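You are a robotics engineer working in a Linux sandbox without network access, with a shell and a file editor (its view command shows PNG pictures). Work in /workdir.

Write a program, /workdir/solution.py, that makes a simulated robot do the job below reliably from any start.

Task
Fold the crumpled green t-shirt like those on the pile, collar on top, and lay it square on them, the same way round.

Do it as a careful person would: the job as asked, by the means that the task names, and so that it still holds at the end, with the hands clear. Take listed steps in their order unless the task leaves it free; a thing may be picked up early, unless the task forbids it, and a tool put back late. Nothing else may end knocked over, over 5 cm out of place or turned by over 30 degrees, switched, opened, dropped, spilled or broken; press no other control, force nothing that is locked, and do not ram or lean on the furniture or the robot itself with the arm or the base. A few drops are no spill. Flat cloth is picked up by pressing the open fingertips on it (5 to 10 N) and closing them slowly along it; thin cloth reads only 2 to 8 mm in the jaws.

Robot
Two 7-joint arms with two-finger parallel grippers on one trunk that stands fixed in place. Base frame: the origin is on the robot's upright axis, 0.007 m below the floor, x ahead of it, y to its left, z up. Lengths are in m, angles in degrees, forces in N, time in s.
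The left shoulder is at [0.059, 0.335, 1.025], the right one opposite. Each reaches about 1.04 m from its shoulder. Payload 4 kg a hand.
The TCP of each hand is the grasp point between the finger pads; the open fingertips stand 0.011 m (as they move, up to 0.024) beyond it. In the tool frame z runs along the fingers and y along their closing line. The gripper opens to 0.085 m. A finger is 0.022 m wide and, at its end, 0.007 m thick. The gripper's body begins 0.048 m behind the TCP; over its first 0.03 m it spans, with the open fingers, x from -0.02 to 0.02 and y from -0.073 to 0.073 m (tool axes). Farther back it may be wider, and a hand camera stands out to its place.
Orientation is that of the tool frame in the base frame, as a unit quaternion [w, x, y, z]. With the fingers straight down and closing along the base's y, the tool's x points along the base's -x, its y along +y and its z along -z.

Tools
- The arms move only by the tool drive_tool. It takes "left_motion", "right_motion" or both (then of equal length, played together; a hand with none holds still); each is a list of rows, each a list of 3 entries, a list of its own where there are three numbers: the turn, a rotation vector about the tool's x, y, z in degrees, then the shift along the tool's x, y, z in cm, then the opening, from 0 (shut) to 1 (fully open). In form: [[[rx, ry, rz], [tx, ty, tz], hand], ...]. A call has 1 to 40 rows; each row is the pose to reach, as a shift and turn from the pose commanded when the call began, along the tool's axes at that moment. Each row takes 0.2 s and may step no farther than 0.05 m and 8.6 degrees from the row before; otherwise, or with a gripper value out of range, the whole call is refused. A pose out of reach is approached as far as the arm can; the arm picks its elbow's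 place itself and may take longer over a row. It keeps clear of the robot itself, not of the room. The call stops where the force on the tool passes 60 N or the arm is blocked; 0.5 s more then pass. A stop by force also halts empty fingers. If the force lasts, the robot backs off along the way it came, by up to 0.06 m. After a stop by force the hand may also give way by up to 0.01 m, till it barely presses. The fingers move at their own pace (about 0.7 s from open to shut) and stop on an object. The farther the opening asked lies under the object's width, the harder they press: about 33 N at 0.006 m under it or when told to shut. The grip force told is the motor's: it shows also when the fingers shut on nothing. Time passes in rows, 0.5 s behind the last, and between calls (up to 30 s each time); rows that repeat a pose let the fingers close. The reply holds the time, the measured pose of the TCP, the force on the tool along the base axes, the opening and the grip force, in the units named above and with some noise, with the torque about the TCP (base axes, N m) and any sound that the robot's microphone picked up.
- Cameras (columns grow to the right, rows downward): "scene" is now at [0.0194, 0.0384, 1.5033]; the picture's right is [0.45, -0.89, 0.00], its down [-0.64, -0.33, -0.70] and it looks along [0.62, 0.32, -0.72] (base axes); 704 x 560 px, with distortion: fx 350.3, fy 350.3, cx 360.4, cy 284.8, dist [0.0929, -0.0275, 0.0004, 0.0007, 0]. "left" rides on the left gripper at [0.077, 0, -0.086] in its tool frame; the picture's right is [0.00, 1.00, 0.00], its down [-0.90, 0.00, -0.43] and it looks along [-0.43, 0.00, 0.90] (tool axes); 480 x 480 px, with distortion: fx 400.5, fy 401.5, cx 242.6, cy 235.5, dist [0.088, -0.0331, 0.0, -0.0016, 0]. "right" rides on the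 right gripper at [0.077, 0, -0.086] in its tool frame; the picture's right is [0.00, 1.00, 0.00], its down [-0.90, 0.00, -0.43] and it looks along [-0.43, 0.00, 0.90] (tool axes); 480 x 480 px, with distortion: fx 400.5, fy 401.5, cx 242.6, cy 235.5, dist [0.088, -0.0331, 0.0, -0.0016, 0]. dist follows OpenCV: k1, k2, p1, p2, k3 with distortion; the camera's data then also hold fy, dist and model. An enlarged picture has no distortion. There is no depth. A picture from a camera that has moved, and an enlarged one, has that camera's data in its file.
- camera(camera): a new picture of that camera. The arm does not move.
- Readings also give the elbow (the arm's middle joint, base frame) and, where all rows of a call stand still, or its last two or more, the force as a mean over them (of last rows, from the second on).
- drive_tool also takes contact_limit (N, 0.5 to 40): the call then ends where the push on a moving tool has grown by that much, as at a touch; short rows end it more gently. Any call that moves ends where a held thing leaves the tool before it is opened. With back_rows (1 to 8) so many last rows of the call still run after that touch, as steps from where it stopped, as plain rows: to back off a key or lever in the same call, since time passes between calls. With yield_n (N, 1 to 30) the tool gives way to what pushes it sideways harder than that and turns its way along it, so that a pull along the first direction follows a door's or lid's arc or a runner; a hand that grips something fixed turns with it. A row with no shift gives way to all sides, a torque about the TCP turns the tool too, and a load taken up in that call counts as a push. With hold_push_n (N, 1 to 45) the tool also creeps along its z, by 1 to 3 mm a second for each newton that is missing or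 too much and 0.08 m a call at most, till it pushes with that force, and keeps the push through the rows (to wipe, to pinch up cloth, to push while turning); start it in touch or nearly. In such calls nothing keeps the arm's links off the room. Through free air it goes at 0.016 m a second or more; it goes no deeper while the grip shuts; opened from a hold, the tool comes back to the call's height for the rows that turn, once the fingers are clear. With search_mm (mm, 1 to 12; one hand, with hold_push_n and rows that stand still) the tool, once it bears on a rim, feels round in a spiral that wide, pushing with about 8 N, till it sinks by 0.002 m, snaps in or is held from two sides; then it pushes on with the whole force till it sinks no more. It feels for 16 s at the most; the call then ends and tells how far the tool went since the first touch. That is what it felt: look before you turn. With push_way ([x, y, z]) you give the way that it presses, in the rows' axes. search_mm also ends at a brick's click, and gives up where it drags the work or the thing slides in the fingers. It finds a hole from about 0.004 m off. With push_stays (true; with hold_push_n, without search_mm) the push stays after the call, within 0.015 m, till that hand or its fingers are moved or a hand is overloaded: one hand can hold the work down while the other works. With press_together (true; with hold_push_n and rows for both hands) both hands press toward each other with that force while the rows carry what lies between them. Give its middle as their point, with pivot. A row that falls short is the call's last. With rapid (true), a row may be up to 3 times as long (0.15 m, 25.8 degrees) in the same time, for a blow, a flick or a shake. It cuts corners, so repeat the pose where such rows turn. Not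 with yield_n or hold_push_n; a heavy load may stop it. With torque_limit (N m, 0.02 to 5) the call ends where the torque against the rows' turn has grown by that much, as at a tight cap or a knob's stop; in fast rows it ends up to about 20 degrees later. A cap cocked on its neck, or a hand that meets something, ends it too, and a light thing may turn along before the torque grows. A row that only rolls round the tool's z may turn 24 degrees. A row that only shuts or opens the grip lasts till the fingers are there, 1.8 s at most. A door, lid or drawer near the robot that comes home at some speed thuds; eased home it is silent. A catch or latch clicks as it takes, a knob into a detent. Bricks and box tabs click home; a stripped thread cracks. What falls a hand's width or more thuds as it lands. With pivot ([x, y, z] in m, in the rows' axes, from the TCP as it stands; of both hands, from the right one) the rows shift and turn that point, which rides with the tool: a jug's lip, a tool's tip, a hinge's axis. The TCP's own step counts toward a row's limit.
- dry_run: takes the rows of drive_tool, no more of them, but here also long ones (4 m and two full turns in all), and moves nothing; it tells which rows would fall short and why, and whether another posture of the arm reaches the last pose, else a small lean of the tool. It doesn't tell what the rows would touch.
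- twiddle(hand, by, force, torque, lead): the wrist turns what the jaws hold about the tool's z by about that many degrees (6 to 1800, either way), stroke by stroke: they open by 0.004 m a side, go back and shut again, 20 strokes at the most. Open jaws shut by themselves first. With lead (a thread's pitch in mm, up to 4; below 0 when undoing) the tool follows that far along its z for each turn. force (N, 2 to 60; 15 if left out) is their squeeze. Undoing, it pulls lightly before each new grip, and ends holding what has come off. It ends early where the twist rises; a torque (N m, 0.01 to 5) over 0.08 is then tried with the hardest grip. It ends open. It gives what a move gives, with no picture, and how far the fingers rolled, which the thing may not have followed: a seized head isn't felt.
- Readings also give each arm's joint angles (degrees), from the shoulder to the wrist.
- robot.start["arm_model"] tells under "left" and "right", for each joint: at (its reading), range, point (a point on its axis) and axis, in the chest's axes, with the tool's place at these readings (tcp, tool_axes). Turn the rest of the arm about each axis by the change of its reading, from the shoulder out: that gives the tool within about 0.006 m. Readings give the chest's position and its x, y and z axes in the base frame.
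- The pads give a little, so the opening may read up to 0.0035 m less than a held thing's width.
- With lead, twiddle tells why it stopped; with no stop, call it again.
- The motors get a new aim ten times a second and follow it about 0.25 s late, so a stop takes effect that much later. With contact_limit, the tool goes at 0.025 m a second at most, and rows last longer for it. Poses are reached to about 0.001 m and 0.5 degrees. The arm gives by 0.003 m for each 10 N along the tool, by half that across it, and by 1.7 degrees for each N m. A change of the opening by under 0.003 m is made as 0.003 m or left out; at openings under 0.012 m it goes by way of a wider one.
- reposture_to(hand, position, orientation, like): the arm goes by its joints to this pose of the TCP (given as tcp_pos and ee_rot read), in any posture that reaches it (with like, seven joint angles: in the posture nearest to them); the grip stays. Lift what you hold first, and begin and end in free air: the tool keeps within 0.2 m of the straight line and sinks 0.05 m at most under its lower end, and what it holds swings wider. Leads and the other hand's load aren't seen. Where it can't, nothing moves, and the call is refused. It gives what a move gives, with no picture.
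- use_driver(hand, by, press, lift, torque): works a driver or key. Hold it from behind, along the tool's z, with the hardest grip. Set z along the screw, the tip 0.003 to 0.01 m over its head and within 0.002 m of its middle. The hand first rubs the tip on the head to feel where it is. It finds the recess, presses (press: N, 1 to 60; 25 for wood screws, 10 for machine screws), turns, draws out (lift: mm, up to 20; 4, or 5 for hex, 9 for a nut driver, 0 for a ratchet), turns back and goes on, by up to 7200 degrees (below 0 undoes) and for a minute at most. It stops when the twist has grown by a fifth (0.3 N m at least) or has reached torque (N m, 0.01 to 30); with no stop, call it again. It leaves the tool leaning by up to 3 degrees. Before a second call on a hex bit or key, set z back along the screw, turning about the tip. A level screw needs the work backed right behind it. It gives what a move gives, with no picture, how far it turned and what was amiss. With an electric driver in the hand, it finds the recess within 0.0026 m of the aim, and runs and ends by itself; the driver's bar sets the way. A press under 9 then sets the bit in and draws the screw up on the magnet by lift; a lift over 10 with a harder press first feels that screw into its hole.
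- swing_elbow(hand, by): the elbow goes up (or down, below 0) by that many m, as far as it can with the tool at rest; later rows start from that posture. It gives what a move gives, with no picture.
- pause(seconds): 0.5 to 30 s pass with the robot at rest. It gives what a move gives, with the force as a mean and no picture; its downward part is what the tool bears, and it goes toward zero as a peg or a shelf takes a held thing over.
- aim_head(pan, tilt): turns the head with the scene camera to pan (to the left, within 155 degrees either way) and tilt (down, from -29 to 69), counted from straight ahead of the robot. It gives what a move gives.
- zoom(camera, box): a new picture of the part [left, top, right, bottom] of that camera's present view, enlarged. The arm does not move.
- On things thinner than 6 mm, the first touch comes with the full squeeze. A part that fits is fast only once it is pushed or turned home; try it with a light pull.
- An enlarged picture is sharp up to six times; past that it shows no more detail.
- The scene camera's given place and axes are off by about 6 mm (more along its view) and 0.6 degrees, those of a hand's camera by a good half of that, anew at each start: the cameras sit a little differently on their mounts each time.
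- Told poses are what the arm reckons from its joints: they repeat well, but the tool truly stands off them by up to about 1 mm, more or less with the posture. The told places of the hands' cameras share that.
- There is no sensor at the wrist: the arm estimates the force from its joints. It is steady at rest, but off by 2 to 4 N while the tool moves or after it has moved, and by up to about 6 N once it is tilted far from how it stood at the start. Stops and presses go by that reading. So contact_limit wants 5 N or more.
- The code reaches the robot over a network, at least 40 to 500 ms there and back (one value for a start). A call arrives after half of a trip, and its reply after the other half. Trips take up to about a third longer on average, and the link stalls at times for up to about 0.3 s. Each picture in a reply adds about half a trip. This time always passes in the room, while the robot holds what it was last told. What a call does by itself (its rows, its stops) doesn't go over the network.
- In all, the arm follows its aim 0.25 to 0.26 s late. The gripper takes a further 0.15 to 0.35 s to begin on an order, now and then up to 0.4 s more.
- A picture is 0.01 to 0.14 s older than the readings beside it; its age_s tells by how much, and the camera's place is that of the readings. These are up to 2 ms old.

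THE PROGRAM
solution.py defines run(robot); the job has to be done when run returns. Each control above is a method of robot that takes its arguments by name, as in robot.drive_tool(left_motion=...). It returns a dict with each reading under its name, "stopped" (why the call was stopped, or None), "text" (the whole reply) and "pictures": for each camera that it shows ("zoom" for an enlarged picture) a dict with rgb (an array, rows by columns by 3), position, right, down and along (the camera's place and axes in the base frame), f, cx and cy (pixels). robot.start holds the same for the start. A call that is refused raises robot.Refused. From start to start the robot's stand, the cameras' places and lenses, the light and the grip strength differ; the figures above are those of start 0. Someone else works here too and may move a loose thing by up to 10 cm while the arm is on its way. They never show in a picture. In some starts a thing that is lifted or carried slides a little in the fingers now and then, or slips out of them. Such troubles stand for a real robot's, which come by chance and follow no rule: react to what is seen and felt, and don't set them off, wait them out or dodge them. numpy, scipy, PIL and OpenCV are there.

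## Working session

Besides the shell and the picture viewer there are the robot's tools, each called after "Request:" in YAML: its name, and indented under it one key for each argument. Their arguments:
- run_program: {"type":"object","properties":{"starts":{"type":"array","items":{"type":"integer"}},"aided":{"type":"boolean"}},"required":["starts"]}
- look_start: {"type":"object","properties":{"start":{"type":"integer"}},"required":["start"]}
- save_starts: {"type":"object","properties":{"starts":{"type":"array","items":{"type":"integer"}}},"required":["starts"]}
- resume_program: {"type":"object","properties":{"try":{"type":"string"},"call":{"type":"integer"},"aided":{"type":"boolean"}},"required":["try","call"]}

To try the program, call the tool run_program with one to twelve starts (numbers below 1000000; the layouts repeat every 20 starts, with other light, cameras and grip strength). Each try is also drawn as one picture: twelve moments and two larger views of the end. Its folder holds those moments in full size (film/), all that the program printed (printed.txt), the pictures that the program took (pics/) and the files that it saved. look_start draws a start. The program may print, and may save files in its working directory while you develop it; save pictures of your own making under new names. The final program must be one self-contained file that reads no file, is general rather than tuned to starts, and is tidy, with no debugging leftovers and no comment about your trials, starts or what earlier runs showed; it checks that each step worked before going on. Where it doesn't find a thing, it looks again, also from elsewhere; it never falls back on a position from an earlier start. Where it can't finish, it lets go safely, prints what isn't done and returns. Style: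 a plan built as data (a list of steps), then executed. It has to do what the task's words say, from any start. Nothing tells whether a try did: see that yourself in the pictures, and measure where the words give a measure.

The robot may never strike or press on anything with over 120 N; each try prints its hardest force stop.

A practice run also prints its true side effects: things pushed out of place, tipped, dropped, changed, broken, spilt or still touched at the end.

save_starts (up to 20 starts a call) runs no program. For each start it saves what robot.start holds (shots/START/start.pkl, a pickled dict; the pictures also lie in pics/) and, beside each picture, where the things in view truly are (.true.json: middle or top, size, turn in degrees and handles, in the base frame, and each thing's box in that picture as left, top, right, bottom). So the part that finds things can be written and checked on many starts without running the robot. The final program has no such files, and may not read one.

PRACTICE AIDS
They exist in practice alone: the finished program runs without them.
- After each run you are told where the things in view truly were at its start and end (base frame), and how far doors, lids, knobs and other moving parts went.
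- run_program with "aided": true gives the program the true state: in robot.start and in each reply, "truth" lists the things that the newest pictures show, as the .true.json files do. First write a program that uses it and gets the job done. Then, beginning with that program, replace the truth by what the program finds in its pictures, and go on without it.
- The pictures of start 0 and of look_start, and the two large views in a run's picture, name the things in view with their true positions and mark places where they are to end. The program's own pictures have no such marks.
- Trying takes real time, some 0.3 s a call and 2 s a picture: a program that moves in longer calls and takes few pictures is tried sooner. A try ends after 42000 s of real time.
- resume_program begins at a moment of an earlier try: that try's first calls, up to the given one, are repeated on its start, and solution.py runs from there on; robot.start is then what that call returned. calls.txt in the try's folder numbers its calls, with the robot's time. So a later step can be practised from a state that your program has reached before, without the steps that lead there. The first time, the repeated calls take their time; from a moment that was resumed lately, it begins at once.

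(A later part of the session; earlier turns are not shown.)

```bash
cd /workdir/dev; cat p4_cell.py
```

```text
# ---------------------------------------------------------------- planning what two hands carry

FREE, CARRY, DRAPE, GENTLE = 0.5, 0.24, 0.17, 0.1
PINCH_GAP = 0.04
HANGING = 0.54  # held this high by any point, the shirt is clear of the table
STEEPEST = 51
SQUARELY, ROUGHLY, ANY_WAY = 24, 72, 90

# order: the hands on the first and the second spot.
Grip = namedtuple("Grip", "cost order poses")
# A way of laying cloth down, in a frame of its own. way: the two held points at each stage, with their heights
# over the table. cover: where the cloth ends. tilt: how far the fingers lean toward the cloth at the end.
# later: roughly how awkward the next step is, for an array of frames. fits: whether it can be done, for one frame.
Lay = namedtuple("Lay", "way cover speed tilt later fits", defaults=(None, lambda frame: True))
Carry = namedtuple("Carry", "grip legs frame lay")
Lane = namedtuple("Lane", "cost start end")


def drape_way(held, trail, length, drag, end=0.012):
    """Stages that lay hanging cloth down foot first; it comes to lie along `trail` from the two held points."""
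    stages = ((length + drag + 0.01, length + 0.025), (drag + 0.03, end + 0.02), (0.0, end))
    return np.array([at(held + trail * back, height) for back, height in stages])


def skew(pairs):
    """By what angle pairs of points, the left hand's first, are turned from lying side by side before the robot."""
    return np.abs(wrap(bearing(pairs[..., 0, :] - pairs[..., 1, :]) - outward(pairs.mean(-2)) - 90))


def skew_cost(pairs):
    """How awkward it is for the arms that one hand stands behind the other."""
    angle = skew(pairs)
    return (0.002 * angle ** 2 + 0.7 * np.maximum(angle - 55, 0)) * 0.35 / norm(pairs[..., 0, :] - pairs[..., 1, :])


def swing_to(grip, pair):
    """By how much the hands turn together from a grip to a pair of points."""
    first, second = (grip.poses[hand].tip for hand in grip.order)
    return wrap(bearing(pair[..., 0, :] - pair[..., 1, :]) - bearing(first - second))


class Planner:
    """Chooses grips, and places to lay cloth down, on a table at height z with the pile on it."""

    def __init__(self, table, z, pile, pile_top):
        self.table, self.z, self.pile, self.pile_top = table, z, pile, pile_top

    def room(self, xy):
        """How far points keep from the table's edge and from the pile."""
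        return np.minimum(self.table.depth(xy), -self.pile.depth(xy))

    def lay_room(self, lay, frames):
        """The same for the cloth of a lay and the hands at its end, in each of many frames."""
        rim = hull(lay.cover)
        facing = turned(unit(np.roll(rim, -1, 0) - rim), -90.0)
        corners = turned(self.pile.corners() - frames.centre[..., None, :], -np.asarray(frames.angle)[..., None])
        return np.minimum.reduce([self.room(frames.each(rim)).min(-1),
                                  (corners @ facing.T - np.sum(rim * facing, -1)).max(-1).min(-1),
                                  -self.pile.depth(frames.each(np.vstack(lay.way[-2:]))).max(-1) - 0.04])

    def pile_gap(self, balls):
        """The free space between the pile and the balls that cover an arm."""
        beside, above = np.maximum(-self.pile.depth(balls), 0), np.maximum(balls[..., 2] - self.pile_top, 0)
        return (np.hypot(beside, above) - BODY_RADII).min(-1)

    def lane(self, hand):
        """The best free stretch along which a hand can trail the shirt, so that both hands reach its foot."""
        ends, other = Grid(self.table, 0.02).points().reshape(-1, 1, 1, 2), OTHER[hand]
        back, lengths = -SIDE[hand] * toward(np.arange(30.0, 151, 5))[:, None], np.array([0.58, 0.53, 0.48])
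        starts, feet, parked = ends + lengths[:, None] * back, ends + 0.45 * back, park_pose(other).tip[:2]
        cost = (500 * (lengths[0] - lengths) + lean_needed(hand, ends, self.z) + lean_needed(other, feet, self.z)
                + 0.4 * lean_needed(hand, starts, self.z + HANGING + 0.08, most=90)
                + 0.2 * lean_needed(hand, feet, self.z, most=STEEPEST))
        for weight, wanted, space in ((3000, 0.1, self.room(ends)), (3000, 0.11, self.room((ends + feet) / 2)),
                                      (3000, 0.15, self.room(feet)), (3000, 0.24, norm(starts - parked)),
                                      (600, 0.33, norm(feet - parked)), (600, 0.48, norm(ends - ARM_AXIS[hand])),
                                      (600, 0.44, norm(feet - ARM_AXIS[other])), (300, 0.12, self.table.depth(starts))):
            cost = cost + weight * np.maximum(wanted - space, 0)
        best = np.unravel_index(np.argmin(cost), cost.shape)
        return Lane(cost[best], starts[best], ends[best[0], 0, 0])

    def pinch_poses(self, hand, spot, line, play, gap):
        """Poses that put both fingertips on a spot and shut them across `line`, give or take `play` degrees.

        There is one list, easiest first, for each way round that the hand can stand."""
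        arm, tip = float(azimuth(hand, spot)), at(spot, self.z)
        leans = np.arange(-27.0, STEEPEST + 1, 3.0)
        if play == ANY_WAY:
            ways = [[(roll, 0.0) for roll in (0.0, -35.0, 35.0, -70.0, 70.0)]]
        else:
            ways = [[(wrap(line - arm + back) + askew, askew) for askew in range(-play, play + 1, 12)]
                    for back in (0, 180)]
        lists = []
        for rolls in ways:
            found = []
            for roll, askew in rolls:
                heading = arm + roll
                fine = leans[(strain(hand, tip, leans[:, None] * toward(heading)) == 0) & (abs(roll) < WRIST_ROLL)]
                found += [(abs(lean) + 0.1 * abs(roll) + 1.3 * abs(askew), Pose(tip, heading, lean * toward(heading), gap))
                          for lean in fine[(fine - min(fine, key=abs, default=0.0)) % 9 == 0]]
            lists.append(sorted(found, key=lambda option: option[0])[:12])
        return [found for found in lists if found]

    def grips(self, spots, play, gap=PINCH_GAP, orders=(HANDS, HANDS[::-1])):
        """The different ways in which the two hands can pinch two spots with the arms apart, easiest first."""
        line, grips = float(bearing(spots[1] - spots[0])), []
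        for order in orders:
            for options in product(*(self.pinch_poses(hand, spot, line, play, gap) for hand, spot in zip(order, spots))):
                a, b = (np.array([body_balls(hand, pose) for _, pose in own]) for hand, own in zip(order, options))
                space = (norm(a[:, None, :, None] - b[:, None]) - BODY_RADII[:, None] - BODY_RADII).min((2, 3))
                space = np.minimum(space, np.minimum.outer(self.pile_gap(a), self.pile_gap(b)) + 0.012)
                costs = np.add.outer(*([cost for cost, _ in own] for own in options)) + 600 * np.maximum(0.04 - space, 0)
                i, j = np.unravel_index(np.argmin(costs + OUT_OF_REACH * (space < 0.015)), costs.shape)
                if space[i, j] >= 0.015:
                    grips.append(Grip(costs[i, j], order, dict(zip(order, (options[0][i][1], options[1][j][1])))))
        return sorted(grips, key=lambda grip: grip.cost)

    def grip_costs(self, pairs, play):
        """Roughly how awkward pairs of spots are to pinch, the first of each by the left hand."""
        line, cost = bearing(pairs[..., 0, :] - pairs[..., 1, :]), skew_cost(pairs)
        for k, hand in enumerate(HANDS):
            spot = pairs[..., k, :] + 0.02 * unit(pairs[..., k, :] - ARM_AXIS[hand])
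            off = np.abs(wrap(line - azimuth(hand, spot), 180.0)) * (play != ANY_WAY)
            cost = cost + np.min([lean_needed(hand, spot, self.z, np.maximum(off - askew, 0), STEEPEST) + 1.3 * askew
                                  for askew in range(0, play, 18)], 0)
        return cost

    def lay_costs(self, order, lay, frames):
        """How awkward a lay is in each of many frames."""
        room = self.lay_room(lay, frames)
        cost = 400 * np.maximum(0.05 - room, 0) + 8000 * np.maximum(0.015 - room, 0) + lay.later(frames)
        ways = np.stack([frames.each(lay.way[:, order.index(hand)]) for hand in HANDS], -2)
        for k, hand in enumerate(HANDS):
            cost = cost + 300 * np.maximum(0.42 - norm(ways[..., k, :] - ARM_AXIS[hand]).min(-1), 0)
            for stage, height in enumerate(lay.way[:, k, 2]):
                weight, most = (0.7, STEEPEST) if height < 0.08 else (0.25, 96)
                cost = cost + weight * lean_needed(hand, ways[..., stage, k, :], self.z + height, most=most)
        return cost + skew_cost(ways[..., [0, -1], :, :]).sum(-1)

    def leg(self, order, tips, headings, leans, speed):
        """A leg to two points with the arms apart; None if they can't get there."""
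        poses = kept_apart({hand: Pose(*parts, 0.0) for hand, *parts in zip(order, tips, headings, leans)})
        if clearance(poses) > 0.013 and all(self.can_take(hand, pose) for hand, pose in poses.items()):
            return {**poses, "speed": speed}
        return None

    def lay_legs(self, order, headings, lay, frame):
        way = at(frame.world(lay.way[..., :2]), self.z + lay.way[..., 2])
        tilt, legs = lay.tilt * unit((way[-2] - way[-1]).mean(0)[:2]), []
        for stage in reversed(range(len(way))):
            legs.insert(0, self.leg(order, way[stage], headings, [tilt * (stage >= len(way) - 2)] * 2, lay.speed))
            if legs[0] is None:
                return None
        return eased(legs)

    def legs(self, grip, rise, lay, frame):
        """From a grip up by `rise`, over with the hands turning as one, and along the lay; None if the arms can't."""
        start, headings, leans, _ = (np.array(part) for part in zip(*(grip.poses[hand] for hand in grip.order)))
        goal = at(frame.world(lay.way[0, :, :2]), self.z + lay.way[0, :, 2])
        swing = swing_to(grip, goal)
        laying = self.lay_legs(grip.order, headings + swing, lay, frame)
        if laying is None:
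            return None
        while norm(rise[:2]) > 0.01 and any(lean_needed(hand, tip, tip[2]) > 70
                                            for hand, tip in zip(grip.order, start + rise)):
            rise = rise * [0.6, 0.6, 1.0]
        marks = [(start + 0.15 * rise, 0.0, GENTLE), (start + rise, 0.0, CARRY)]
        for share, speed in ((0.25, CARRY), (0.5, CARRY), (0.7, CARRY), (0.88, DRAPE)):
            middle = (1 - share) * (start.mean(0) + rise) + share * goal.mean(0)
            span = (1 - share) * norm(start[0] - start[1]) + share * norm(goal[0, :2] - goal[1, :2])
            half = at(span / 2 * toward(bearing(start[0] - start[1]) + share * swing), 0.0)
            marks.append(([middle + half, middle - half], share, speed))
        lifting = [self.leg(grip.order, tips, headings + share * swing, (1 - share) * turned(leans, share * swing), speed)
                   for tips, share, speed in marks]
        settling = [{**laying[0], "speed": 0.06}, {**laying[0], "rows": 2}]
        return lifting + settling + laying[1:] if all(lifting) and stay_apart(lifting + laying) else None

    def can_take(self, hand, pose):
        balls, roll = body_balls(hand, pose), pose.heading - azimuth(hand, pose.tip)
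        return (strain(hand, pose.tip, pose.lean) < 0.002 and abs(roll) < WRIST_ROLL + 5
                and (balls[:, 2] - BODY_RADII)[2:].min() > self.z + 0.004 and self.pile_gap(balls) > 0)

    def carry(self, grips, rise, lays):
        """The grip, the place and the legs that do one of the lays with most ease; None if none can be done."""
        places = Grid(self.table, 0.025).points().reshape(-1, 2)
        farther = np.maximum(*(norm(places - axis) for axis in ARM_AXIS.values()))
        places, trials = places[(self.room(places) > 0.02) & (farther < 1.2)], []
        for order, lay in product(sorted({grip.order for grip in grips}), lays):
            turns = np.arange(-80.0, 105.0, 8.0) + 90.0 * SIDE[order[0]] - bearing(np.subtract(*lay.way[0]))
            origins = places[:, None] - turned(lay.way[-1, :, :2].mean(0), turns)
            costs = self.lay_costs(order, lay, Rect(origins, turns, None))
            ends = origins[:, :, None, None] + turned(lay.way[[0, -1], :, :2], turns[:, None, None])
            for grip in (grip for grip in grips if grip.order == order):
                swing = swing_to(grip, ends)
                rolls = [np.abs(grip.poses[hand].heading + swing - azimuth(hand, ends[..., k, :]))
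                         for k, hand in enumerate(order)]
                turning = 0.06 * np.abs(swing) + 3 * np.maximum(np.maximum(*rolls) - WRIST_ROLL + 15, 0)
                trials.append((grip, lay, origins, turns, costs + grip.cost + turning.max(-1)))
        for _ in range(60 if trials else 0):
            grip, lay, origins, turns, costs = min(trials, key=lambda trial: trial[-1].min())
            i, j = np.unravel_index(np.argmin(costs), costs.shape)
            frame = Rect(origins[i, j], turns[j], None)
            legs = self.lay_room(lay, frame) > 0 and self.legs(grip, rise, lay, frame)
            if legs and lay.fits(frame):
                LOG("plan", _, "cost %.0f" % costs[i, j], "skew", -80 + 8 * j, grip.order, "tilt", lay.tilt, "grip %.0f" % grip.cost)  # dbg
                return Carry(grip, legs, frame, lay)
            if _ < 2: LOG("rejected cost %.0f" % costs[i, j], -80 + 8 * j, "room %.3f" % self.lay_room(lay, frame), bool(legs))  # dbg
            costs[norm(places - places[i]) < 0.07, j] += OUT_OF_REACH
            costs[:, max(j - 1, 0):j + 2] += 4
        return None
```

```bash
cd /workdir/dev; cat p5_bench.py
```

```text
# ---------------------------------------------------------------- the workplace and basic skills

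USUAL_TABLE_HEIGHT = 0.75
FOLDED_HEIGHT = 0.03
PRINT_SAG = 0.008  # how far the print of the pile's top shirt lies under the height at which that is felt
PINCH_PUSH, SLIDE_PUSH = 6.5, 15.0
SOME_CLOTH, TWO_LAYERS, FOUR_LAYERS = 0.0016, 0.0024, 0.0046  # the least that a pinch of each reads in the jaws


def tip_shortening(gap):
    """How much less far open fingers reach than shut ones."""
    return 0.0572 * (1 - np.sqrt(1 - (max(gap / 2 - 0.005, 0) / 0.0572) ** 2))


def corner_drop(pose):
    """How far the lowest corner of leaning fingers lies under the middle of their end."""
    return 0.011 * np.sin(np.radians(norm(pose.lean)))


def upright_pose(hand, xy, z, gap):
    return Pose(at(xy, z), float(azimuth(hand, xy)), np.zeros(2), gap)


def easy_pose(hand, xy, z, gap=PINCH_GAP):
    return within_reach(hand, upright_pose(hand, xy, z, gap))


def nearer_hand(*places):
    return min(HANDS, key=lambda hand: max(norm(place - ARM_AXIS[hand]) for place in places))


class Bench:
    """The table with the pile on it, and what the hands can do there."""

    def __init__(self, robot):
        self.arms = Arms(robot)
        self.fix = np.zeros(6)
        self.z = USUAL_TABLE_HEIGHT
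        self.wide = self.table = self.pile = self.top_shirt = self.pile_top = None

    def planner(self, pile=None):
        return Planner(self.table, self.z, pile or self.pile, self.pile_top)

    # -- looking

    def zoom(self, points, margin=6):
        uv = View(self.wide, self.fix).pixels(points)
        size = np.array(self.wide["rgb"].shape[1::-1])
        box = np.r_[np.clip(uv.min(0) - margin, 0, size - 40), np.clip(uv.max(0) + margin, 40, size)]
        return self.arms.call("zoom", camera="scene", box=[int(v) for v in box])["pictures"]["zoom"]

    def pile_shadow(self, view):
        """The part of the table that the pile hides."""
        rim = self.pile._replace(half=self.pile.half + 0.02).corners()
        return hull(np.vstack([rim, view.relevel(rim, self.pile_top, self.z)]))

    def search(self, area):
        """The largest piece of green cloth in an area, apart from the pile; None if there is none."""
        view = View(self.zoom(at(area.corners(), self.z)), self.fix)
        DUMP("look", (view.picture, self.fix, tuple(area), self.z, dict(TRUTH), tuple(self.pile)))  # dbg
        return find_cloth(view, Grid(area, 0.0015), self.z, self.pile_shadow(view))

    def search_table(self):
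        return self.search(self.table._replace(half=self.table.half + 0.03))

    def look(self, around):
        """The shirt, seen closely where it is expected and else on the whole table."""
        spots = self.table.local(around)
        low, high = spots.min(0) - 0.06, spots.max(0) + 0.06
        sight = self.search(Rect(self.table.world((low + high) / 2), self.table.angle, (high - low) / 2))
        if sight is None or sight.mask[2:-2, 2:-2].sum() < sight.mask.sum():
            sight = self.search_table()
        if sight is None:
            raise Setback("the shirt is not to be seen on the table")
        return sight

    def scan_pile(self):
        """Looks at the pile with a hand's camera from three places side by side, as nearly above it as an arm gets."""
        target = at(self.top_shirt.centre, self.pile_top + FOLDED_HEIGHT)
        for lean, hand in product(range(15, 66, 5), HANDS):
            way = toward(azimuth(hand, target))
            pose = Pose(target - 0.42 * finger_axis((lean - 15) * way), float(bearing(way)), lean * way, FULL_GAP)
            pose = shifted(pose, -tool_turn(pose).apply(CAMERA_FROM_TIP))
            if strain(hand, pose.tip, pose.lean) == 0:
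                break
        poses, views = [shifted(pose, at(aside * turned(way, 90.0), 0.0)) for aside in (-0.07, 0.0, 0.07)], []
        self.go({hand: poses[0]})
        for pose in poses:
            self.arms.move({hand: pose}, {"rows": 2})
            views.append(View(self.arms.call("camera", camera=hand)["pictures"][hand]))
        self.park()
        DUMP("scan", ([v.picture for v in views], tuple(self.top_shirt), self.pile_top, dict(TRUTH)))  # dbg
        return Scan(views, self.top_shirt, self.pile_top)

    def find_pile(self, near, load=0.0):
        """Looks where the pile lies; `load` is how much higher it has grown.

        Where loose cloth spoils its silhouette, the print on top tells its place."""
        top = self.pile_top + load
        for reach in (0.26, 0.5):
            grid = Grid(Rect(near, self.table.angle, np.full(2, reach)), 0.0015)
            view = View(self.zoom(at(near + reach * toward(np.arange(0.0, 360, 30)), top)), self.fix)
            image = view.from_above(grid, top)
            found = patches(green_mask(image), 0.02 / grid.cell ** 2)
            if not found:
                continue
            mask = min(found, key=lambda patch: norm(grid.points()[patch].mean(0) - near))
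            loop, lettering = grid.outline(mask, 0.003), find_lettering(grid, image, mask)
            seen, miss = track_stack(view, loop, self.z, top, self.pile or fit_stack(view, loop, self.z, top))
            LOG("pile", seen, lettering, TRUTH.get("pile")); LOG("miss %.4f" % miss)  # dbg
            chest = shows_whole(lettering) and Rect(view.relevel(lettering.frame.centre, top, top - PRINT_SAG),
                                                    lettering.frame.angle, seen.half)
            if miss < 0.008:
                self.pile = self.top_shirt = seen
                if chest:
                    self.top_shirt = chest._replace(angle=(seen.angle + way_round(chest.angle, seen.angle)) / 2)
                return
            if self.pile and chest and norm(chest.centre - near) < 0.05:
                self.pile = self.top_shirt = chest._replace(angle=way_round(chest.angle, self.pile.angle))
                return
        raise Setback("the pile cannot be made out")

    # -- getting to know the place

    def green_things(self):
        """The outlines of the two largest green things in view, the squarer one last."""
        self.wide = self.arms.call("camera", camera="scene")["pictures"]["scene"]
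        grid = Grid(Rect(np.array([0.7, 0.0]), 0.0, np.array([0.6, 1.1])), 0.004)
        image = View(self.wide).from_above(grid, self.z + 0.02)
        masks = patches(ndimage.binary_fill_holes(green_mask(image)), 0.015 / grid.cell ** 2)[:2]
        loops = [grid.outline(mask) for mask in masks]
        return sorted(loops, key=lambda loop: signed_area(loop) / np.prod(bounding_rect(loop).half))

    def survey(self):
        """Finds heap, pile and table, feels their heights and trues the camera on the fingertips."""
        for hand in HANDS:
            self.arms.straighten(hand)
        for pan in (None, 0, 35, -35):
            if pan is not None:
                self.arms.call("aim_head", pan=pan, tilt=45)
            things = self.green_things()
            if len(things) == 2:
                break
        else:
            raise GiveUp("the crumpled shirt and the pile were not both found")
        heap, pile = (loop.mean(0) for loop in things)
        self.table = find_table(View(self.wide), self.z, heap)
        spots = Grid(self.table, 0.02).points().reshape(-1, 2)
        spots = spots[(self.table.depth(spots) > 0.07) & (cKDTree(np.vstack(things)).query(spots)[0] > 0.09)]
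        poses = {}
        for hand in HANDS:
            wish = heap + (0.1 + 0.25 * SIDE[hand] * np.sign((heap - pile)[1])) * unit(heap - pile)
            cost = lean_needed(hand, spots, self.z) + 60 * norm(spots - wish) + 30 * norm(spots)
            poses[hand] = easy_pose(hand, spots[np.argmin(cost)], self.z + 0.04, gap=0.0)
        self.arms.move({hand: shifted(pose, 0.12 * UP) for hand, pose in poses.items()}, poses, speed=FREE, swing=True)
        heights = np.array([self.feel_height(hand) for hand in HANDS])
        self.z = float(heights[heights < heights.min() + 0.004].mean())
        self.true_camera()
        self.table = find_table(View(self.wide, self.fix), self.z, heap)
        self.park()
        self.pile, self.pile_top = None, self.z + 0.04
        self.find_pile(pile)
        pile, hand = self.pile.centre, nearer_hand(self.pile.centre)
        self.go({hand: easy_pose(hand, pile + 0.03 * unit(ARM_AXIS[hand] - pile), self.z + 0.09, gap=0.0)})
        self.pile, self.pile_top = None, self.feel_height(hand)
        self.park()
        if self.pile_top < self.z + 0.01:
            raise Setback("the fingers missed the pile")
        self.find_pile(pile)

    def feel_height(self, hand):
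        arms = self.arms
        if not arms.move({hand: shifted(arms.pose[hand], -0.16 * UP)}, speed=0.025, contact_limit=6):
            raise GiveUp("no surface was felt under the fingers")
        touch = arms.pose[hand]
        arms.move({hand: shifted(touch, 0.02 * UP)}, {"rows": 2})
        return touch.tip[2] - corner_drop(touch)

    def true_camera(self):
        """Corrects the scene camera's told mount by where it sees the shut fingers just over the table."""
        arms = self.arms
        for needed in (2, 2, 1, 1):
            sightings = []
            for hand in HANDS:
                pose = arms.measured(hand, 0.0)
                picture = self.zoom(pose.tip[None], 45)
                pixel = find_fingertip(View(picture), pose.tip, tool_turn(pose))
                if pixel is not None:
                    sightings.append((picture, pose.tip, pixel))
            fix = camera_fix(sightings)
            LOG("sightings", len(sightings), fix)  # dbg
            if fix is not None and len(sightings) >= needed:
                self.fix = fix
                return
            arms.move({hand: shifted(pose, at(0.02 * unit(pose.tip[:2]), 0.005), lean=pose.lean + 8 * unit(pose.tip[:2]))
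                       for hand, pose in arms.pose.items()}, {"rows": 2})
        raise GiveUp("the fingertips could not be seen to true the camera")

    # -- moving

    def raised(self, pose):
        return shifted(pose, max(self.z + 0.125 - pose.tip[2], 0.0) * UP)

    def go(self, poses):
        """Takes empty hands to poses, over everything on the table; one after the other where they would meet."""
        def above(own):
            own = {hand: self.raised(own[hand]) for hand in poses}
            return kept_apart(own) if len(own) == 2 else own

        up, over, down = above(self.arms.pose), above(poses), {**poses, "speed": CARRY}
        ways = [[over]] + [[{hand: over[hand]} for hand in order if hand in over] for order in (HANDS, HANDS[::-1])]
        for way in ways:
            if self.arms.least_clearance(self.arms.rows([up, *way, down], FREE, True)) > 0.008:
                break
        self.arms.move(up, *way, down, speed=FREE, swing=True)

    def park(self, *hands):
        away = {hand: park_pose(hand) for hand in hands or HANDS}
        away = {hand: pose for hand, pose in away.items() if norm(pose.tip - self.arms.pose[hand].tip) > 0.03}
        if away:
            self.go(away)

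    # -- handling cloth

    def pinch(self, poses, inside, thickness=0.003, least=None):
        """Presses the open fingertips on the cloth and shuts them along it.

        A hand that then holds less than its `least` width tries again, nearer to `inside`."""
        arms, least = self.arms, least or dict.fromkeys(HANDS, SOME_CLOTH)
        for attempt in range(3):
            level = {hand: shifted(pose, corner_drop(pose) * UP + tip_shortening(pose.gap) * finger_axis(pose.lean))
                     for hand, pose in poses.items()}
            hover = {hand: shifted(pose, (0.015 + 2 * thickness) * UP) for hand, pose in level.items()}
            if attempt:
                arms.move({hand: arms.pose[hand]._replace(gap=pose.gap) for hand, pose in poses.items()}, hover,
                          speed=GENTLE)
            else:
                self.go(hover)
            arms.locate(*poses)
            touch = {hand: shifted(pose, (thickness - 0.001) * UP) for hand, pose in level.items()}
            arms.move(touch, speed=0.04)
            arms.move({**touch, "rows": 2}, {hand: pose._replace(gap=0.0) for hand, pose in touch.items()},
                      hold_push_n=PINCH_PUSH)
            arms.locate(*poses)
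            if max(arms.width(hand) for hand in poses) > 0.02:
                arms.move({hand: arms.pose[hand]._replace(gap=0.0) for hand in poses})
            poses = {hand: shifted(pose, at((0.01 if arms.width(hand) < SOME_CLOTH else 0.004) * unit(inside - pose.tip[:2]), 0.0))
                     for hand, pose in poses.items() if arms.width(hand) < least[hand]}
            if not poses:
                return
            LOG("REPINCH", {hand: arms.width(hand) for hand in poses})  # dbg
        raise Setback("the fingers get too little cloth")

    def let_go(self, *hands, away=np.zeros(2)):
        opened = {hand: shifted(self.arms.pose[hand], 0.001 * UP, gap=0.025) for hand in hands}
        self.arms.move({**opened, "rows": 3},
                       {**{hand: shifted(pose, at(0.3 * away, 0.002)) for hand, pose in opened.items()}, "rows": 2},
                       {hand: shifted(pose, at(away, 0.03)) for hand, pose in opened.items()}, speed=GENTLE)

    def carry(self, sight, plan, thickness=0.003, least=(SOME_CLOTH, SOME_CLOTH)):
        """Pinches the shirt with both hands, lays it down as planned and takes the hands away."""
        self.pinch({hand: pose for hand, pose in plan.grip.poses.items() if pose.gap > 0}, sight.outline.mean(0),
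                   thickness, dict(zip(plan.grip.order, least)))
        self.arms.move(*plan.legs[:7])
        AIR(self)  # dbg
        self.arms.move(*plan.legs[7:])
        onward = turned(np.subtract(*plan.lay.way[[-1, -2], 1, :2]), plan.frame.angle)
        self.let_go(*HANDS, away=0.035 * unit(onward))
        self.park()

    def trail(self, hand, shakes=0):
        """Lifts what one hand holds till it hangs free, shakes it and lays it down along a lane, which it returns."""
        def leg(xy, height, speed=CARRY):
            return {hand: upright_pose(hand, xy, self.z + height, 0.0), "speed": speed}

        now, (_, start, end) = self.arms.pose[hand], self.planner().lane(hand)
        lift = [{hand: shifted(now, 0.04 * UP), "speed": GENTLE}]
        if self.pile.depth(now.tip) > -0.1:
            lift.append(leg(now.tip, HANGING + 0.03))
        shake = [leg(start, HANGING + 0.08, 0.65), leg(start, HANGING - 0.05, 0.65)] * shakes
        self.arms.move(*lift, leg(start, HANGING, 0.33), *shake[:-1], leg(start, HANGING - 0.02, 0.5), {"rows": 2},
                       leg(end, 0.03))
        return start, end

    def set_aside(self, hand):
        """Lays what one hand holds on the freest part of the table and lets go."""
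        self.trail(hand)
        self.let_go(hand)
        self.park()

    def free_hands(self):
        """Puts down whatever the hands still hold and takes them away."""
        arms = self.arms
        holding = [hand for hand in HANDS if arms.pose[hand].gap == 0 and 0.0008 < arms.width(hand) < 0.02]
        for hand in HANDS:
            arms.pose[hand] = arms.measured(hand, 0.0 if hand in holding else max(arms.width(hand), 0.025))
        high = [hand for hand in holding if arms.pose[hand].tip[2] > self.z + 0.07][-1:]
        rest = [hand for hand in HANDS if hand not in high]
        self.let_go(*rest)
        self.park(*rest)
        for hand in high:
            self.set_aside(hand)

    def press_down(self, spots):
        """Presses the shirt on the pile down at some spots."""
        hand = nearer_hand(*spots)
        poses = [easy_pose(hand, spot, self.pile_top + 0.065, gap=0.0) for spot in spots]
        self.go({hand: poses[0]})
        for pose in poses:
            low = within_reach(hand, shifted(pose, -0.075 * UP))
            self.arms.move({hand: pose}, {hand: shifted(low, 0.035 * UP)}, speed=GENTLE)
            self.arms.move({hand: low}, speed=0.025, contact_limit=7)
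            LOG("pressed to %.3f" % (self.arms.pose[hand].tip[2] - self.pile_top))  # dbg
            self.arms.move({hand: pose}, speed=GENTLE)
        self.park()

    # -- shifting the pile

    def slide_pile(self, goal):
        """Draws the pile toward a place and turn with the shut fingers pressed on its top, ahead of its middle."""
        arms, shift = self.arms, goal.centre - self.pile.centre
        spots = [pile.world(0.048 * turned(unit(shift), -goal.angle)) for pile in (self.pile, goal)]
        hand = nearer_hand(*spots)
        start, end = (easy_pose(hand, xy, self.pile_top, gap=0.0) for xy in spots)
        heel = 0.008 * unit(start.lean)
        start, end = (within_reach(hand, shifted(pose, at(heel, corner_drop(pose) + 0.002), heading=start.heading))
                      for pose in (start, end))
        self.go({hand: shifted(start, 0.02 * UP)})
        arms.locate(hand)
        arms.move({hand: start}, speed=0.04)
        down = tool_turn(start).inv().apply(-UP).tolist()
        arms.move({hand: start, "rows": 6}, hold_push_n=PINCH_PUSH, push_way=down)
        arms.move({hand: start, "rows": 5}, {hand: end}, speed=max(0.05, norm(shift) / 6.5), hold_push_n=SLIDE_PUSH, push_way=down)
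        arms.locate(hand)
        arms.move({hand: shifted(arms.pose[hand], 0.03 * UP, gap=0.025)}, speed=GENTLE)
        self.park()
        self.find_pile(goal.centre)

    def pushing_poses(self, contact, normal, height):
        """Poses that touch only the foot of a stack's side, whose inward normal is given, with the height of the touch.

        Where both fingers can touch, they are open; else they are shut."""
        ends = np.array([[x, y, -back] for wide, thick, back in FINGER_BLOCKS for x in (-wide, wide) for y in (-thick, thick)])
        for lean, aside, roll in product(range(20, 57, 6), range(-75, 76, 15), range(0, 360, 30)):
            gap = FULL_GAP if aside == 0 and roll % 180 == 0 else 0.0
            pose = Pose(None, bearing(normal) + aside + roll, lean * turned(normal, aside), gap)
            turn = tool_turn(pose)
            corners = turn.apply(ends - tip_shortening(gap) * UP)
            first = corners[np.argmax(corners[:, :2] @ normal - 0.01 * corners[:, 2])]
            tip = at(contact - first[:2] * (gap == 0) - (first[:2] @ normal) * normal * (gap > 0),
                     self.z + 0.003 - corners[:, 2].min())
            balls = tip + turn.apply(HAND_BALLS[1:, :3]) - at(contact, self.z + height)
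            space = norm(np.maximum(np.column_stack([-balls[:, :2] @ normal, balls[:, 2]]), 0)) - HAND_BALLS[1:, 3]
            if gap > 0 or space.min() > -0.004:
                yield pose._replace(tip=tip), tip[2] + first[2] - self.z

    def push_pile(self, goal, load):
        """Pushes the pile by its lowest shirt toward a place and turn. Shut fingers do so only for a short stroke."""
        pile, planner = self.pile, self.planner()
        shift = goal.centre - pile.centre
        quarter = round(float(wrap(bearing(shift) - goal.angle)) / 90)
        normal = toward(goal.angle + 90 * quarter)
        way = turned(normal, np.clip(wrap(bearing(shift) - bearing(normal)), -15, 15))
        length = shift @ normal / (way @ normal)
        contact = pile.centre - (pile.half[quarter % 2] - 0.004) / (way @ toward(pile.angle + 90 * quarter)) * way
        steering = at(turned(way, -90.0) * np.clip(0.002 * wrap(goal.angle - pile.angle), -0.03, 0.03), 0.0)
        options = []
        for (pose, touch), hand in product(self.pushing_poses(contact, normal, self.pile_top + load - self.z), HANDS):
            arm = azimuth(hand, contact)
            pose = shifted(pose, steering * (pose.gap == 0), heading=arm + wrap(pose.heading - arm))
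            travel = np.linspace(-0.035, length if pose.gap else min(length, 0.07), 50)
            stroke = max(travel[strain(hand, pose.tip + at(np.outer(travel, way), 0.0), pose.lean) < 0.002], default=0.0)
            if stroke > 0.008 and planner.can_take(hand, shifted(pose, at(travel[0] * way, 0.0))):
                gain = min(stroke, 0.09) + 0.01 * (pose.gap > 0) - 5 * abs(touch - 0.011) - 2e-5 * abs(pose.heading - arm)
                options.append((gain, hand, pose, stroke))
        if not options:
            return False
        _, hand, pose, stroke = max(options, key=lambda option: option[0])
        LOG("push", hand, "lean %.0f aside %.0f roll %.0f gap %.2f touch %.4f stroke %.3f of %.3f" % (norm(pose.lean), wrap(bearing(pose.lean) - bearing(normal)), wrap(pose.heading - bearing(pose.lean)), pose.gap, _, stroke, length))  # dbg
        self.go({hand: shifted(pose, at(-0.035 * way, 0.02))})
        self.arms.locate(hand)
        self.arms.move(*({hand: shifted(pose, at(far * way, 0.0))} for far in (-0.035, stroke, stroke - 0.035)), speed=0.07)
        self.park()
        self.find_pile(pile.centre + stroke * way, load)
        return True
```

```bash
cd /workdir/dev; sed -n 1,270p p6_job.py
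```

```text
# ---------------------------------------------------------------- holds and folds

# Places of the pattern by which the shirt is lifted, each with the way out of the cloth there.
SHOULDER_WAY = toward(32.0)
UPPER_SLEEVE = (np.array([-0.093, 0.2]), SHOULDER_WAY)
SHOULDER = (np.array([-0.071, 0.165]), SHOULDER_WAY)
SLEEVE_TIP = (SLEEVE, toward(78.0))
HEM_CORNER = (HEM, toward(135.0))
WAIST, WAIST_GAP = np.array([-0.215, 0.14]), 0.03
CREASE = np.array([[-0.05, 0.095], [-0.21, 0.095]])
DOUBLED = both_sides(*np.array([[-0.225, 0.16], [-0.204, 0.19], [-0.12, 0.24], [-0.01, 0.16], [0.0, 0.0], [-0.225, 0.0]]))
LUMP, THICKEST = 0.034, 0.043
# The hands' way till the shirt's far side lies on the pile: distance from the pile's far edge and height over it,
# and how far the hand at the stiffer waist goes ahead.
FAR_FOLD = ((0.16, 0.34, 0), (0.15, 0.325, 0), (0.085, 0.25, 0), (0.016, 0.24, 0), (-0.07, 0.15, 0.005),
            (-0.06, 0.145, 0.005))

# place: the spot in the pattern's frame. miss: how far the cloth's edge there lies from the pattern's.
Spot = namedtuple("Spot", "xy place miss")
# A line along which the doubled shirt is lifted. along: the two spots' x in the frame of the finished fold.
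Crease = namedtuple("Crease", "spots along side")


def hold_spot(sight, frame, hold, flip):
    """Where to pinch the shirt for one of the holds."""
    point, way = (part * flip for part in hold)
    local = SHIRT.near(sight.outline, frame, point)
    if hold[1] is SHOULDER_WAY:
        rim = sight.outline[np.argmin(norm(sight.outline - local.world(point)))]
        stretch = point + np.linspace(-0.03, 0.03, 5)[:, None] * turned(way, 90.0)
        miss = 0.5 * norm(rim - frame.world(point)) + 1.5 * sight.gaps(local.world(stretch)).mean()
    else:
        rim = sight.outline[np.argmin(norm(sight.outline - local.world(point + 0.08 * way)))]
        miss = norm(rim - frame.world(point))
    return Spot(sight.inward(rim, 0.016), point - 0.016 * way, miss)


def hold_choices(sight, frame):
    """Kinds of two-handed holds with their spots, and what speaks against each besides the misses."""
    flips = (1.0, MIRROR)
    tips, hems = ([hold_spot(sight, frame, hold, flip) for flip in flips] for hold in (SLEEVE_TIP, HEM_CORNER))
    tops = []
    for flip, tip in zip(flips, tips):
        spots = [hold_spot(sight, frame, UPPER_SLEEVE, flip), hold_spot(sight, frame, SHOULDER, flip), tip]
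        tops.append(spots[np.argmin([spot.miss + extra for spot, extra in zip(spots, (0.0, 0.006, 0.008))])])
    return [("top", tops, 0.0), ("hem", hems, 0.045)] + [("side", pair, 0.025) for pair in zip(tips, hems)]


def spreading_lays(planner, kind, spots, face_up):
    """Ways to lay the shirt out face up from a hold, so that each hand can then take its own side of the waist."""
    pair = np.array([spot.place for spot in spots]) * (1.0 if face_up else MIRROR)
    along = unit(pair[0] - pair[1])
    trail = turned(along, 90.0) * np.sign(turned(along, 90.0) @ (MIDDLE - pair[0]))
    span = min(norm(pair[0] - pair[1]) - 0.006, norm(spots[0].xy - spots[1].xy) + 0.02 * (kind != "hem"))
    held = pair.mean(0) + np.outer([0.5, -0.5], along * span)
    depth = (SHIRT.loop - held[0]) @ trail
    cover = hull(SHIRT.loop[(depth > -0.03) & (depth <= depth.max() - 0.03 * (kind == "side"))])
    tilts = ((0.0, 0),) if face_up else ((40.0, 0), (0.0, 20 if kind == "top" else 60))
    waist = both_sides(WAIST)
    return [Lay(drape_way(held, trail, depth.max(), drag, 0.012 if face_up else 0.025), cover, DRAPE, tilt,
                lambda frames, cost=cost + more: cost + planner.grip_costs(frames.each(waist), ROUGHLY),
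                lambda frame: skew(frame.world(waist)) < 110 and planner.grips(frame.world(waist), ROUGHLY, orders=[HANDS]))
            for drag, cost in ((0.05, 0), (-0.01, 25)) for tilt, more in tilts]


def diagonal_lays(planner, span):
    """Ways to lay the shirt out from two far corners, so that both sleeves can then be reached."""
    def lay(way):
        sleeves = np.array([[[0.04, 0.2], [0.27, -0.09]], [[0.27, 0.09], [0.04, -0.2]]]) * [way, 1]
        return Lay(drape_way(both_sides(np.array([0.0, span / 2])), np.array([way, 0.0]), 0.28, 0.03),
                   both_sides(np.array([-0.02 * way, 0.25]), np.array([0.29 * way, 0.12])), DRAPE, 0.0,
                   lambda frames: sum(planner.grip_costs(frames.each(pair), ANY_WAY) for pair in sleeves))

    return [lay(1.0), lay(-1.0)]


def body_lies_flat(sight, frame):
    """Whether the waist can be pinched at both sides with nothing else caught, and the hem tells where it is."""
    def gap(points):
        return [sight.gaps(frame.world(np.array(points) * flip)).mean() for flip in (1.0, MIRROR)]

    sides = gap([[x, 0.154] for x in (-0.235, -0.25, -0.27)])
    hem = gap([[HEM[0], y] for y in (0.03, 0.07, 0.11)])
    top = sight.covers(frame.world(both_sides(np.array([-0.118, 0.13]), np.array([-0.118, 0.05]))))
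    LOG("flat?", np.array(sides), np.array(hem), top)  # dbg
    return max(sides) < 0.016 and min(hem) < 0.012 and max(hem) < 0.035 and bool(top.all())


def edge_from(loop, start, way):
    """The point at which a line from `start` leaves a loop; the start itself if it never meets it."""
    own = loop - start
    ahead = own[np.abs(own @ turned(way, 90.0)) < 0.01] @ way
    return start + np.multiply(way, np.median(ahead[ahead > ahead.max() - 0.03]) if len(ahead) else 0.0)


def onto_cloth(pose, inside):
    """Where a pinch at an edge has to aim if its fingers lean, and so touch with their heels, or shut across the edge."""
    inward = unit(inside - pose.tip[:2])
    across = abs(toward(pose.heading + 90.0) @ inward)
    return pose.tip[:2] + 0.008 * (across * inward + pose.lean / max(norm(pose.lean), 20.0))


def find_creases(sight, laid):
    """The lines by which the doubled shirt can be lifted with all its layers; `laid` is where it was meant to lie."""
    lettering = sight.lettering()
    if not shows_whole(lettering):
        raise Setback("the chest does not lie smooth on top")
    chest = sight.view.relevel(lettering.frame.centre, sight.z + CLOTH, sight.z + 3 * CLOTH)
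    frame = Rect(chest, way_round(lettering.frame.angle, laid.angle), None)
    across = np.linspace(-0.1, 0.1, 9)
    thick, thin = sight.plumb_outline(0.008), sight.plumb_outline(0.004)
    slope = np.polyfit(across, [edge_from(frame.local(thick), [0, y], [-1, 0])[0] for y in across], 1)[0]
    frame = frame._replace(angle=frame.angle - np.degrees(slope))
    frame = frame._replace(centre=frame.world(-CHEST))
    thick, thin = frame.local(thick), frame.local(thin)
    fold = np.array([edge_from(thick, [-0.1, y], [-1, 0])[0] for y in across])
    top = thin[np.abs(thin[:, 1]) < 0.1, 0].max()
    hem = {side: edge_from(thin, [-0.1, 0.125 * side], [1, 0])[0] for side in (1, -1)}
    LOG("half: slope %.1f top %.3f" % (np.degrees(slope), top), "fold", fold, "hem", hem, "width", thin[:, 1].min(), thin[:, 1].max(), "laid", laid.local(frame.centre), wrap(frame.angle - laid.angle), OWN(frame))  # dbg
    SHOW("half", sight, frame)  # dbg
    if abs(np.degrees(slope)) > 11 or np.ptp(fold) > 0.022 or top > 0.016 or not 0.2 < top - fold.mean() < 0.24:
        raise Setback("the fold across the waist is not straight or not in the middle")
    if thin[:, 1].min() > -0.17 or thin[:, 1].max() < 0.17 or min(hem.values()) < -0.058:
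        raise Setback("a sleeve or the hem lies folded in")
    creases, middle = [], (top + fold.mean()) / 2 - 0.004
    for side in (1, -1):
        if hem[side] > -0.04:
            y = CREASE[0, 1] * side
            spots = np.array([[min(CREASE[0, 0], hem[side] - 0.028), y], edge_from(thick, [-0.1, y], [-1, 0]) + [0.013, 0]])
            creases.append(Crease(frame.world(spots), spots[:, 0] - middle, side))
    if not creases:
        raise Setback("the hem does not reach up to the shoulders")
    return creases


class LastFold:
    """Plans the fold onto the pile. The pile is slid to a station for it, where both hands can work over it."""

    def __init__(self, bench, home):
        self.planner, self.home, self.height = bench.planner, home, bench.pile_top - bench.z
        side = np.sign(home.local(bench.table.centre)[1])
        self.stations = []
        for far in np.arange(0.0, 0.46, 0.05):
            options = [home._replace(centre=home.world([slant * far, side * far])) for slant in np.linspace(-0.16, 0.16, 9)]
            self.stations.append(min(options, key=lambda pile: norm(pile.centre)
                                     + 3 * max(0.035 - bench.table.depth(pile.corners()).min(), 0)))

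    def lay(self, along, side):
        """Lays the hanging shirt down in three: the far sleeve first, back to the far crease, and over again."""
        near, far = self.home.half[1] - 0.014, -self.home.half[1]
        stages = [(far + y, z, lead) for y, z, lead in FAR_FOLD] + [(near - 0.02, 0.03, 0), (near, 0.016, 0)]
        way = [[[along[0] + 0.001, y * side, self.height + z], [along[1] - 0.001, (y - lead) * side, self.height + z]]
               for y, z, lead in stages]
        return Lay(np.array(way), None, 0.07, 25.0)

    def room(self, station, cloth):
        """How far points of the shirt keep from the pile on its way to a station."""
        passage = Rect((self.home.centre + station.centre) / 2, self.home.angle,
                       self.home.half + np.abs(self.home.local(station.centre)) / 2)
        return -passage.depth(cloth).max(-1) - 0.025

    def twist(self, legs, side, pile):
        """By how much the fingers have to lean otherwise than is best for the cloth."""
        return sum(norm(legs[-1][hand].lean - turned([0.0, -25.0 * side], pile.angle)) + norm(legs[-4][hand].lean) / 2
                   for hand in HANDS) + 60 * norm(pile.centre - self.home.centre)

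    @cached_property
    def twists(self):
        """The twist at each station, for each crease and each way of sharing it between the hands."""
        def twist(side, order, pile):
            headings = [way_round(pile.angle, azimuth(hand, pile.centre)) for hand in order]
            legs = self.planner(pile).lay_legs(order, headings, self.lay(CREASE[:, 0] - CHEST[0], side), pile)
            return self.twist(legs, side, pile) if legs else OUT_OF_REACH

        return {(side, order): np.array([twist(side, order, pile) for pile in self.stations])
                for side, order in product((1, -1), (HANDS, HANDS[::-1]))}

    def costs(self, frames):
        """Roughly how awkward the fold is if the doubled shirt lies in each of many frames."""
        room = np.stack([self.room(station, frames.each(DOUBLED)) for station in self.stations], -1)
        cramped = 8000 * np.maximum(0.02 - room, 0)
        return 0.1 * np.abs(wrap(frames.angle - self.home.angle)) + np.min(
            [(cramped + twists).min(-1)
             + self.planner().grip_costs(frames.each(CREASE[::int(SIDE[order[0]])] * [1, side]), SQUARELY) / 2
             for (side, order), twists in self.twists.items()], 0)

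    def fits(self, frame):
        creases = [Crease(frame.world(CREASE * [1, side]), CREASE[:, 0] - CHEST[0], side) for side in (1, -1)]
        return self.best_station(creases, frame.world(DOUBLED), 1) is not None

    def best_station(self, creases, cloth, choices=3):
        free = [station for station in self.stations if self.room(station, cloth) > 0][-choices:]
        cost, plan = min((self.carry(creases, station) for station in free), key=lambda found: found[0], default=(0, None))
        return plan and plan.frame

    def carry(self, creases, pile):
        """The cost and the carry that fold the shirt onto a pile best; the carry is None if the arms can't."""
        planner, options = self.planner(pile), [(np.inf, None)]
        for crease in creases:
            lay = self.lay(crease.along, crease.side)
            rise = at(0.08 * turned(unit(crease.spots[0] - crease.spots[1]), -90.0 * crease.side), 0.37)
            for grip in planner.grips(crease.spots, SQUARELY):
                legs = planner.legs(grip, rise, lay, pile)
                if legs:
                    options.append((self.twist(legs, crease.side, pile) + grip.cost / 2, Carry(grip, legs, pile, lay)))
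        if len(options) > 1: LASTFOLD(*min(options, key=lambda option: option[0])[::-1])  # dbg
        return min(options, key=lambda option: option[0])


# ---------------------------------------------------------------- the job

class Job:
    """The steps of the job. Each one checks its own result and raises Setback if it is not good."""

    def __init__(self, robot):
        self.bench = Bench(robot)
        self.sight = None  # the newest look at the shirt
        self.frame = None  # where its pattern is thought to lie
        self.face_up = False
        self.on_pile = False
        self.home = None  # where the pile belongs
        self.pile_disturbed = False
        self.bare = self.loaded = None  # scans of the pile without the shirt and with it

    def survey(self):
        self.bench.survey()
        self.home = self.bench.pile
        DUMP("bench", dict(z=self.bench.z, pile_top=self.bench.pile_top, pile=tuple(self.home), table=tuple(self.bench.table), fix=self.bench.fix))  # dbg

    # -- making room

    def check_pile(self):
        """Looks at the pile. If the robot has not disturbed it, it belongs where it is now."""
        bench = self.bench
        bench.find_pile(bench.pile.centre, FOLDED_HEIGHT * self.on_pile)
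        if not self.pile_disturbed and norm(bench.pile.centre - self.home.centre) > 0.025:
            self.home = bench.pile

    def clear_pile(self):
        """Takes the shirt off the pile if it lies on it or against it, and sees that the pile is in its place."""
        bench = self.bench
        with suppress(Setback):
            bench.find_pile(bench.pile.centre, FOLDED_HEIGHT * self.on_pile)
        sight = None if self.on_pile else bench.search_table()
        if sight is None and not self.on_pile and np.percentile(bench.scan_pile().heights, 75) < bench.pile_top:
            raise Setback("the shirt is neither on the table nor on the pile")
        if sight is None or sight.gaps(resample(bench.pile_shadow(sight.view), 0.005)).min() < 0.004:
            if sight is None:
                spot, z, thickness = bench.pile.world([0.07, 0.04]), bench.pile_top, 0.02
            else:
                spot = sight.inward(sight.outline[np.argmax(bench.planner().room(sight.outline))], 0.02)
                z, thickness = bench.z, 0.005
            hand = max(HANDS, key=lambda hand: norm(bench.planner().lane(hand).end - bench.pile.centre)
                       - (lean_needed(hand, spot, z) > STEEPEST))
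            self.pile_disturbed, self.on_pile, self.frame, self.face_up = True, False, None, False
            bench.pinch({hand: easy_pose(hand, spot, z)}, bench.pile.centre, thickness)
            bench.set_aside(hand)
        self.check_pile()
        self.push_home()

    def pile_within(self, distance):
        pile = self.bench.pile
        return norm(pile.centre - self.home.centre) < distance and abs(wrap(pile.angle - self.home.angle)) < 20

    def push_home(self):
        for _ in range(10 * self.pile_disturbed):
            if self.pile_within(0.018) or not self.bench.push_pile(self.home, FOLDED_HEIGHT * self.on_pile):
                break

    def return_pile(self):
```

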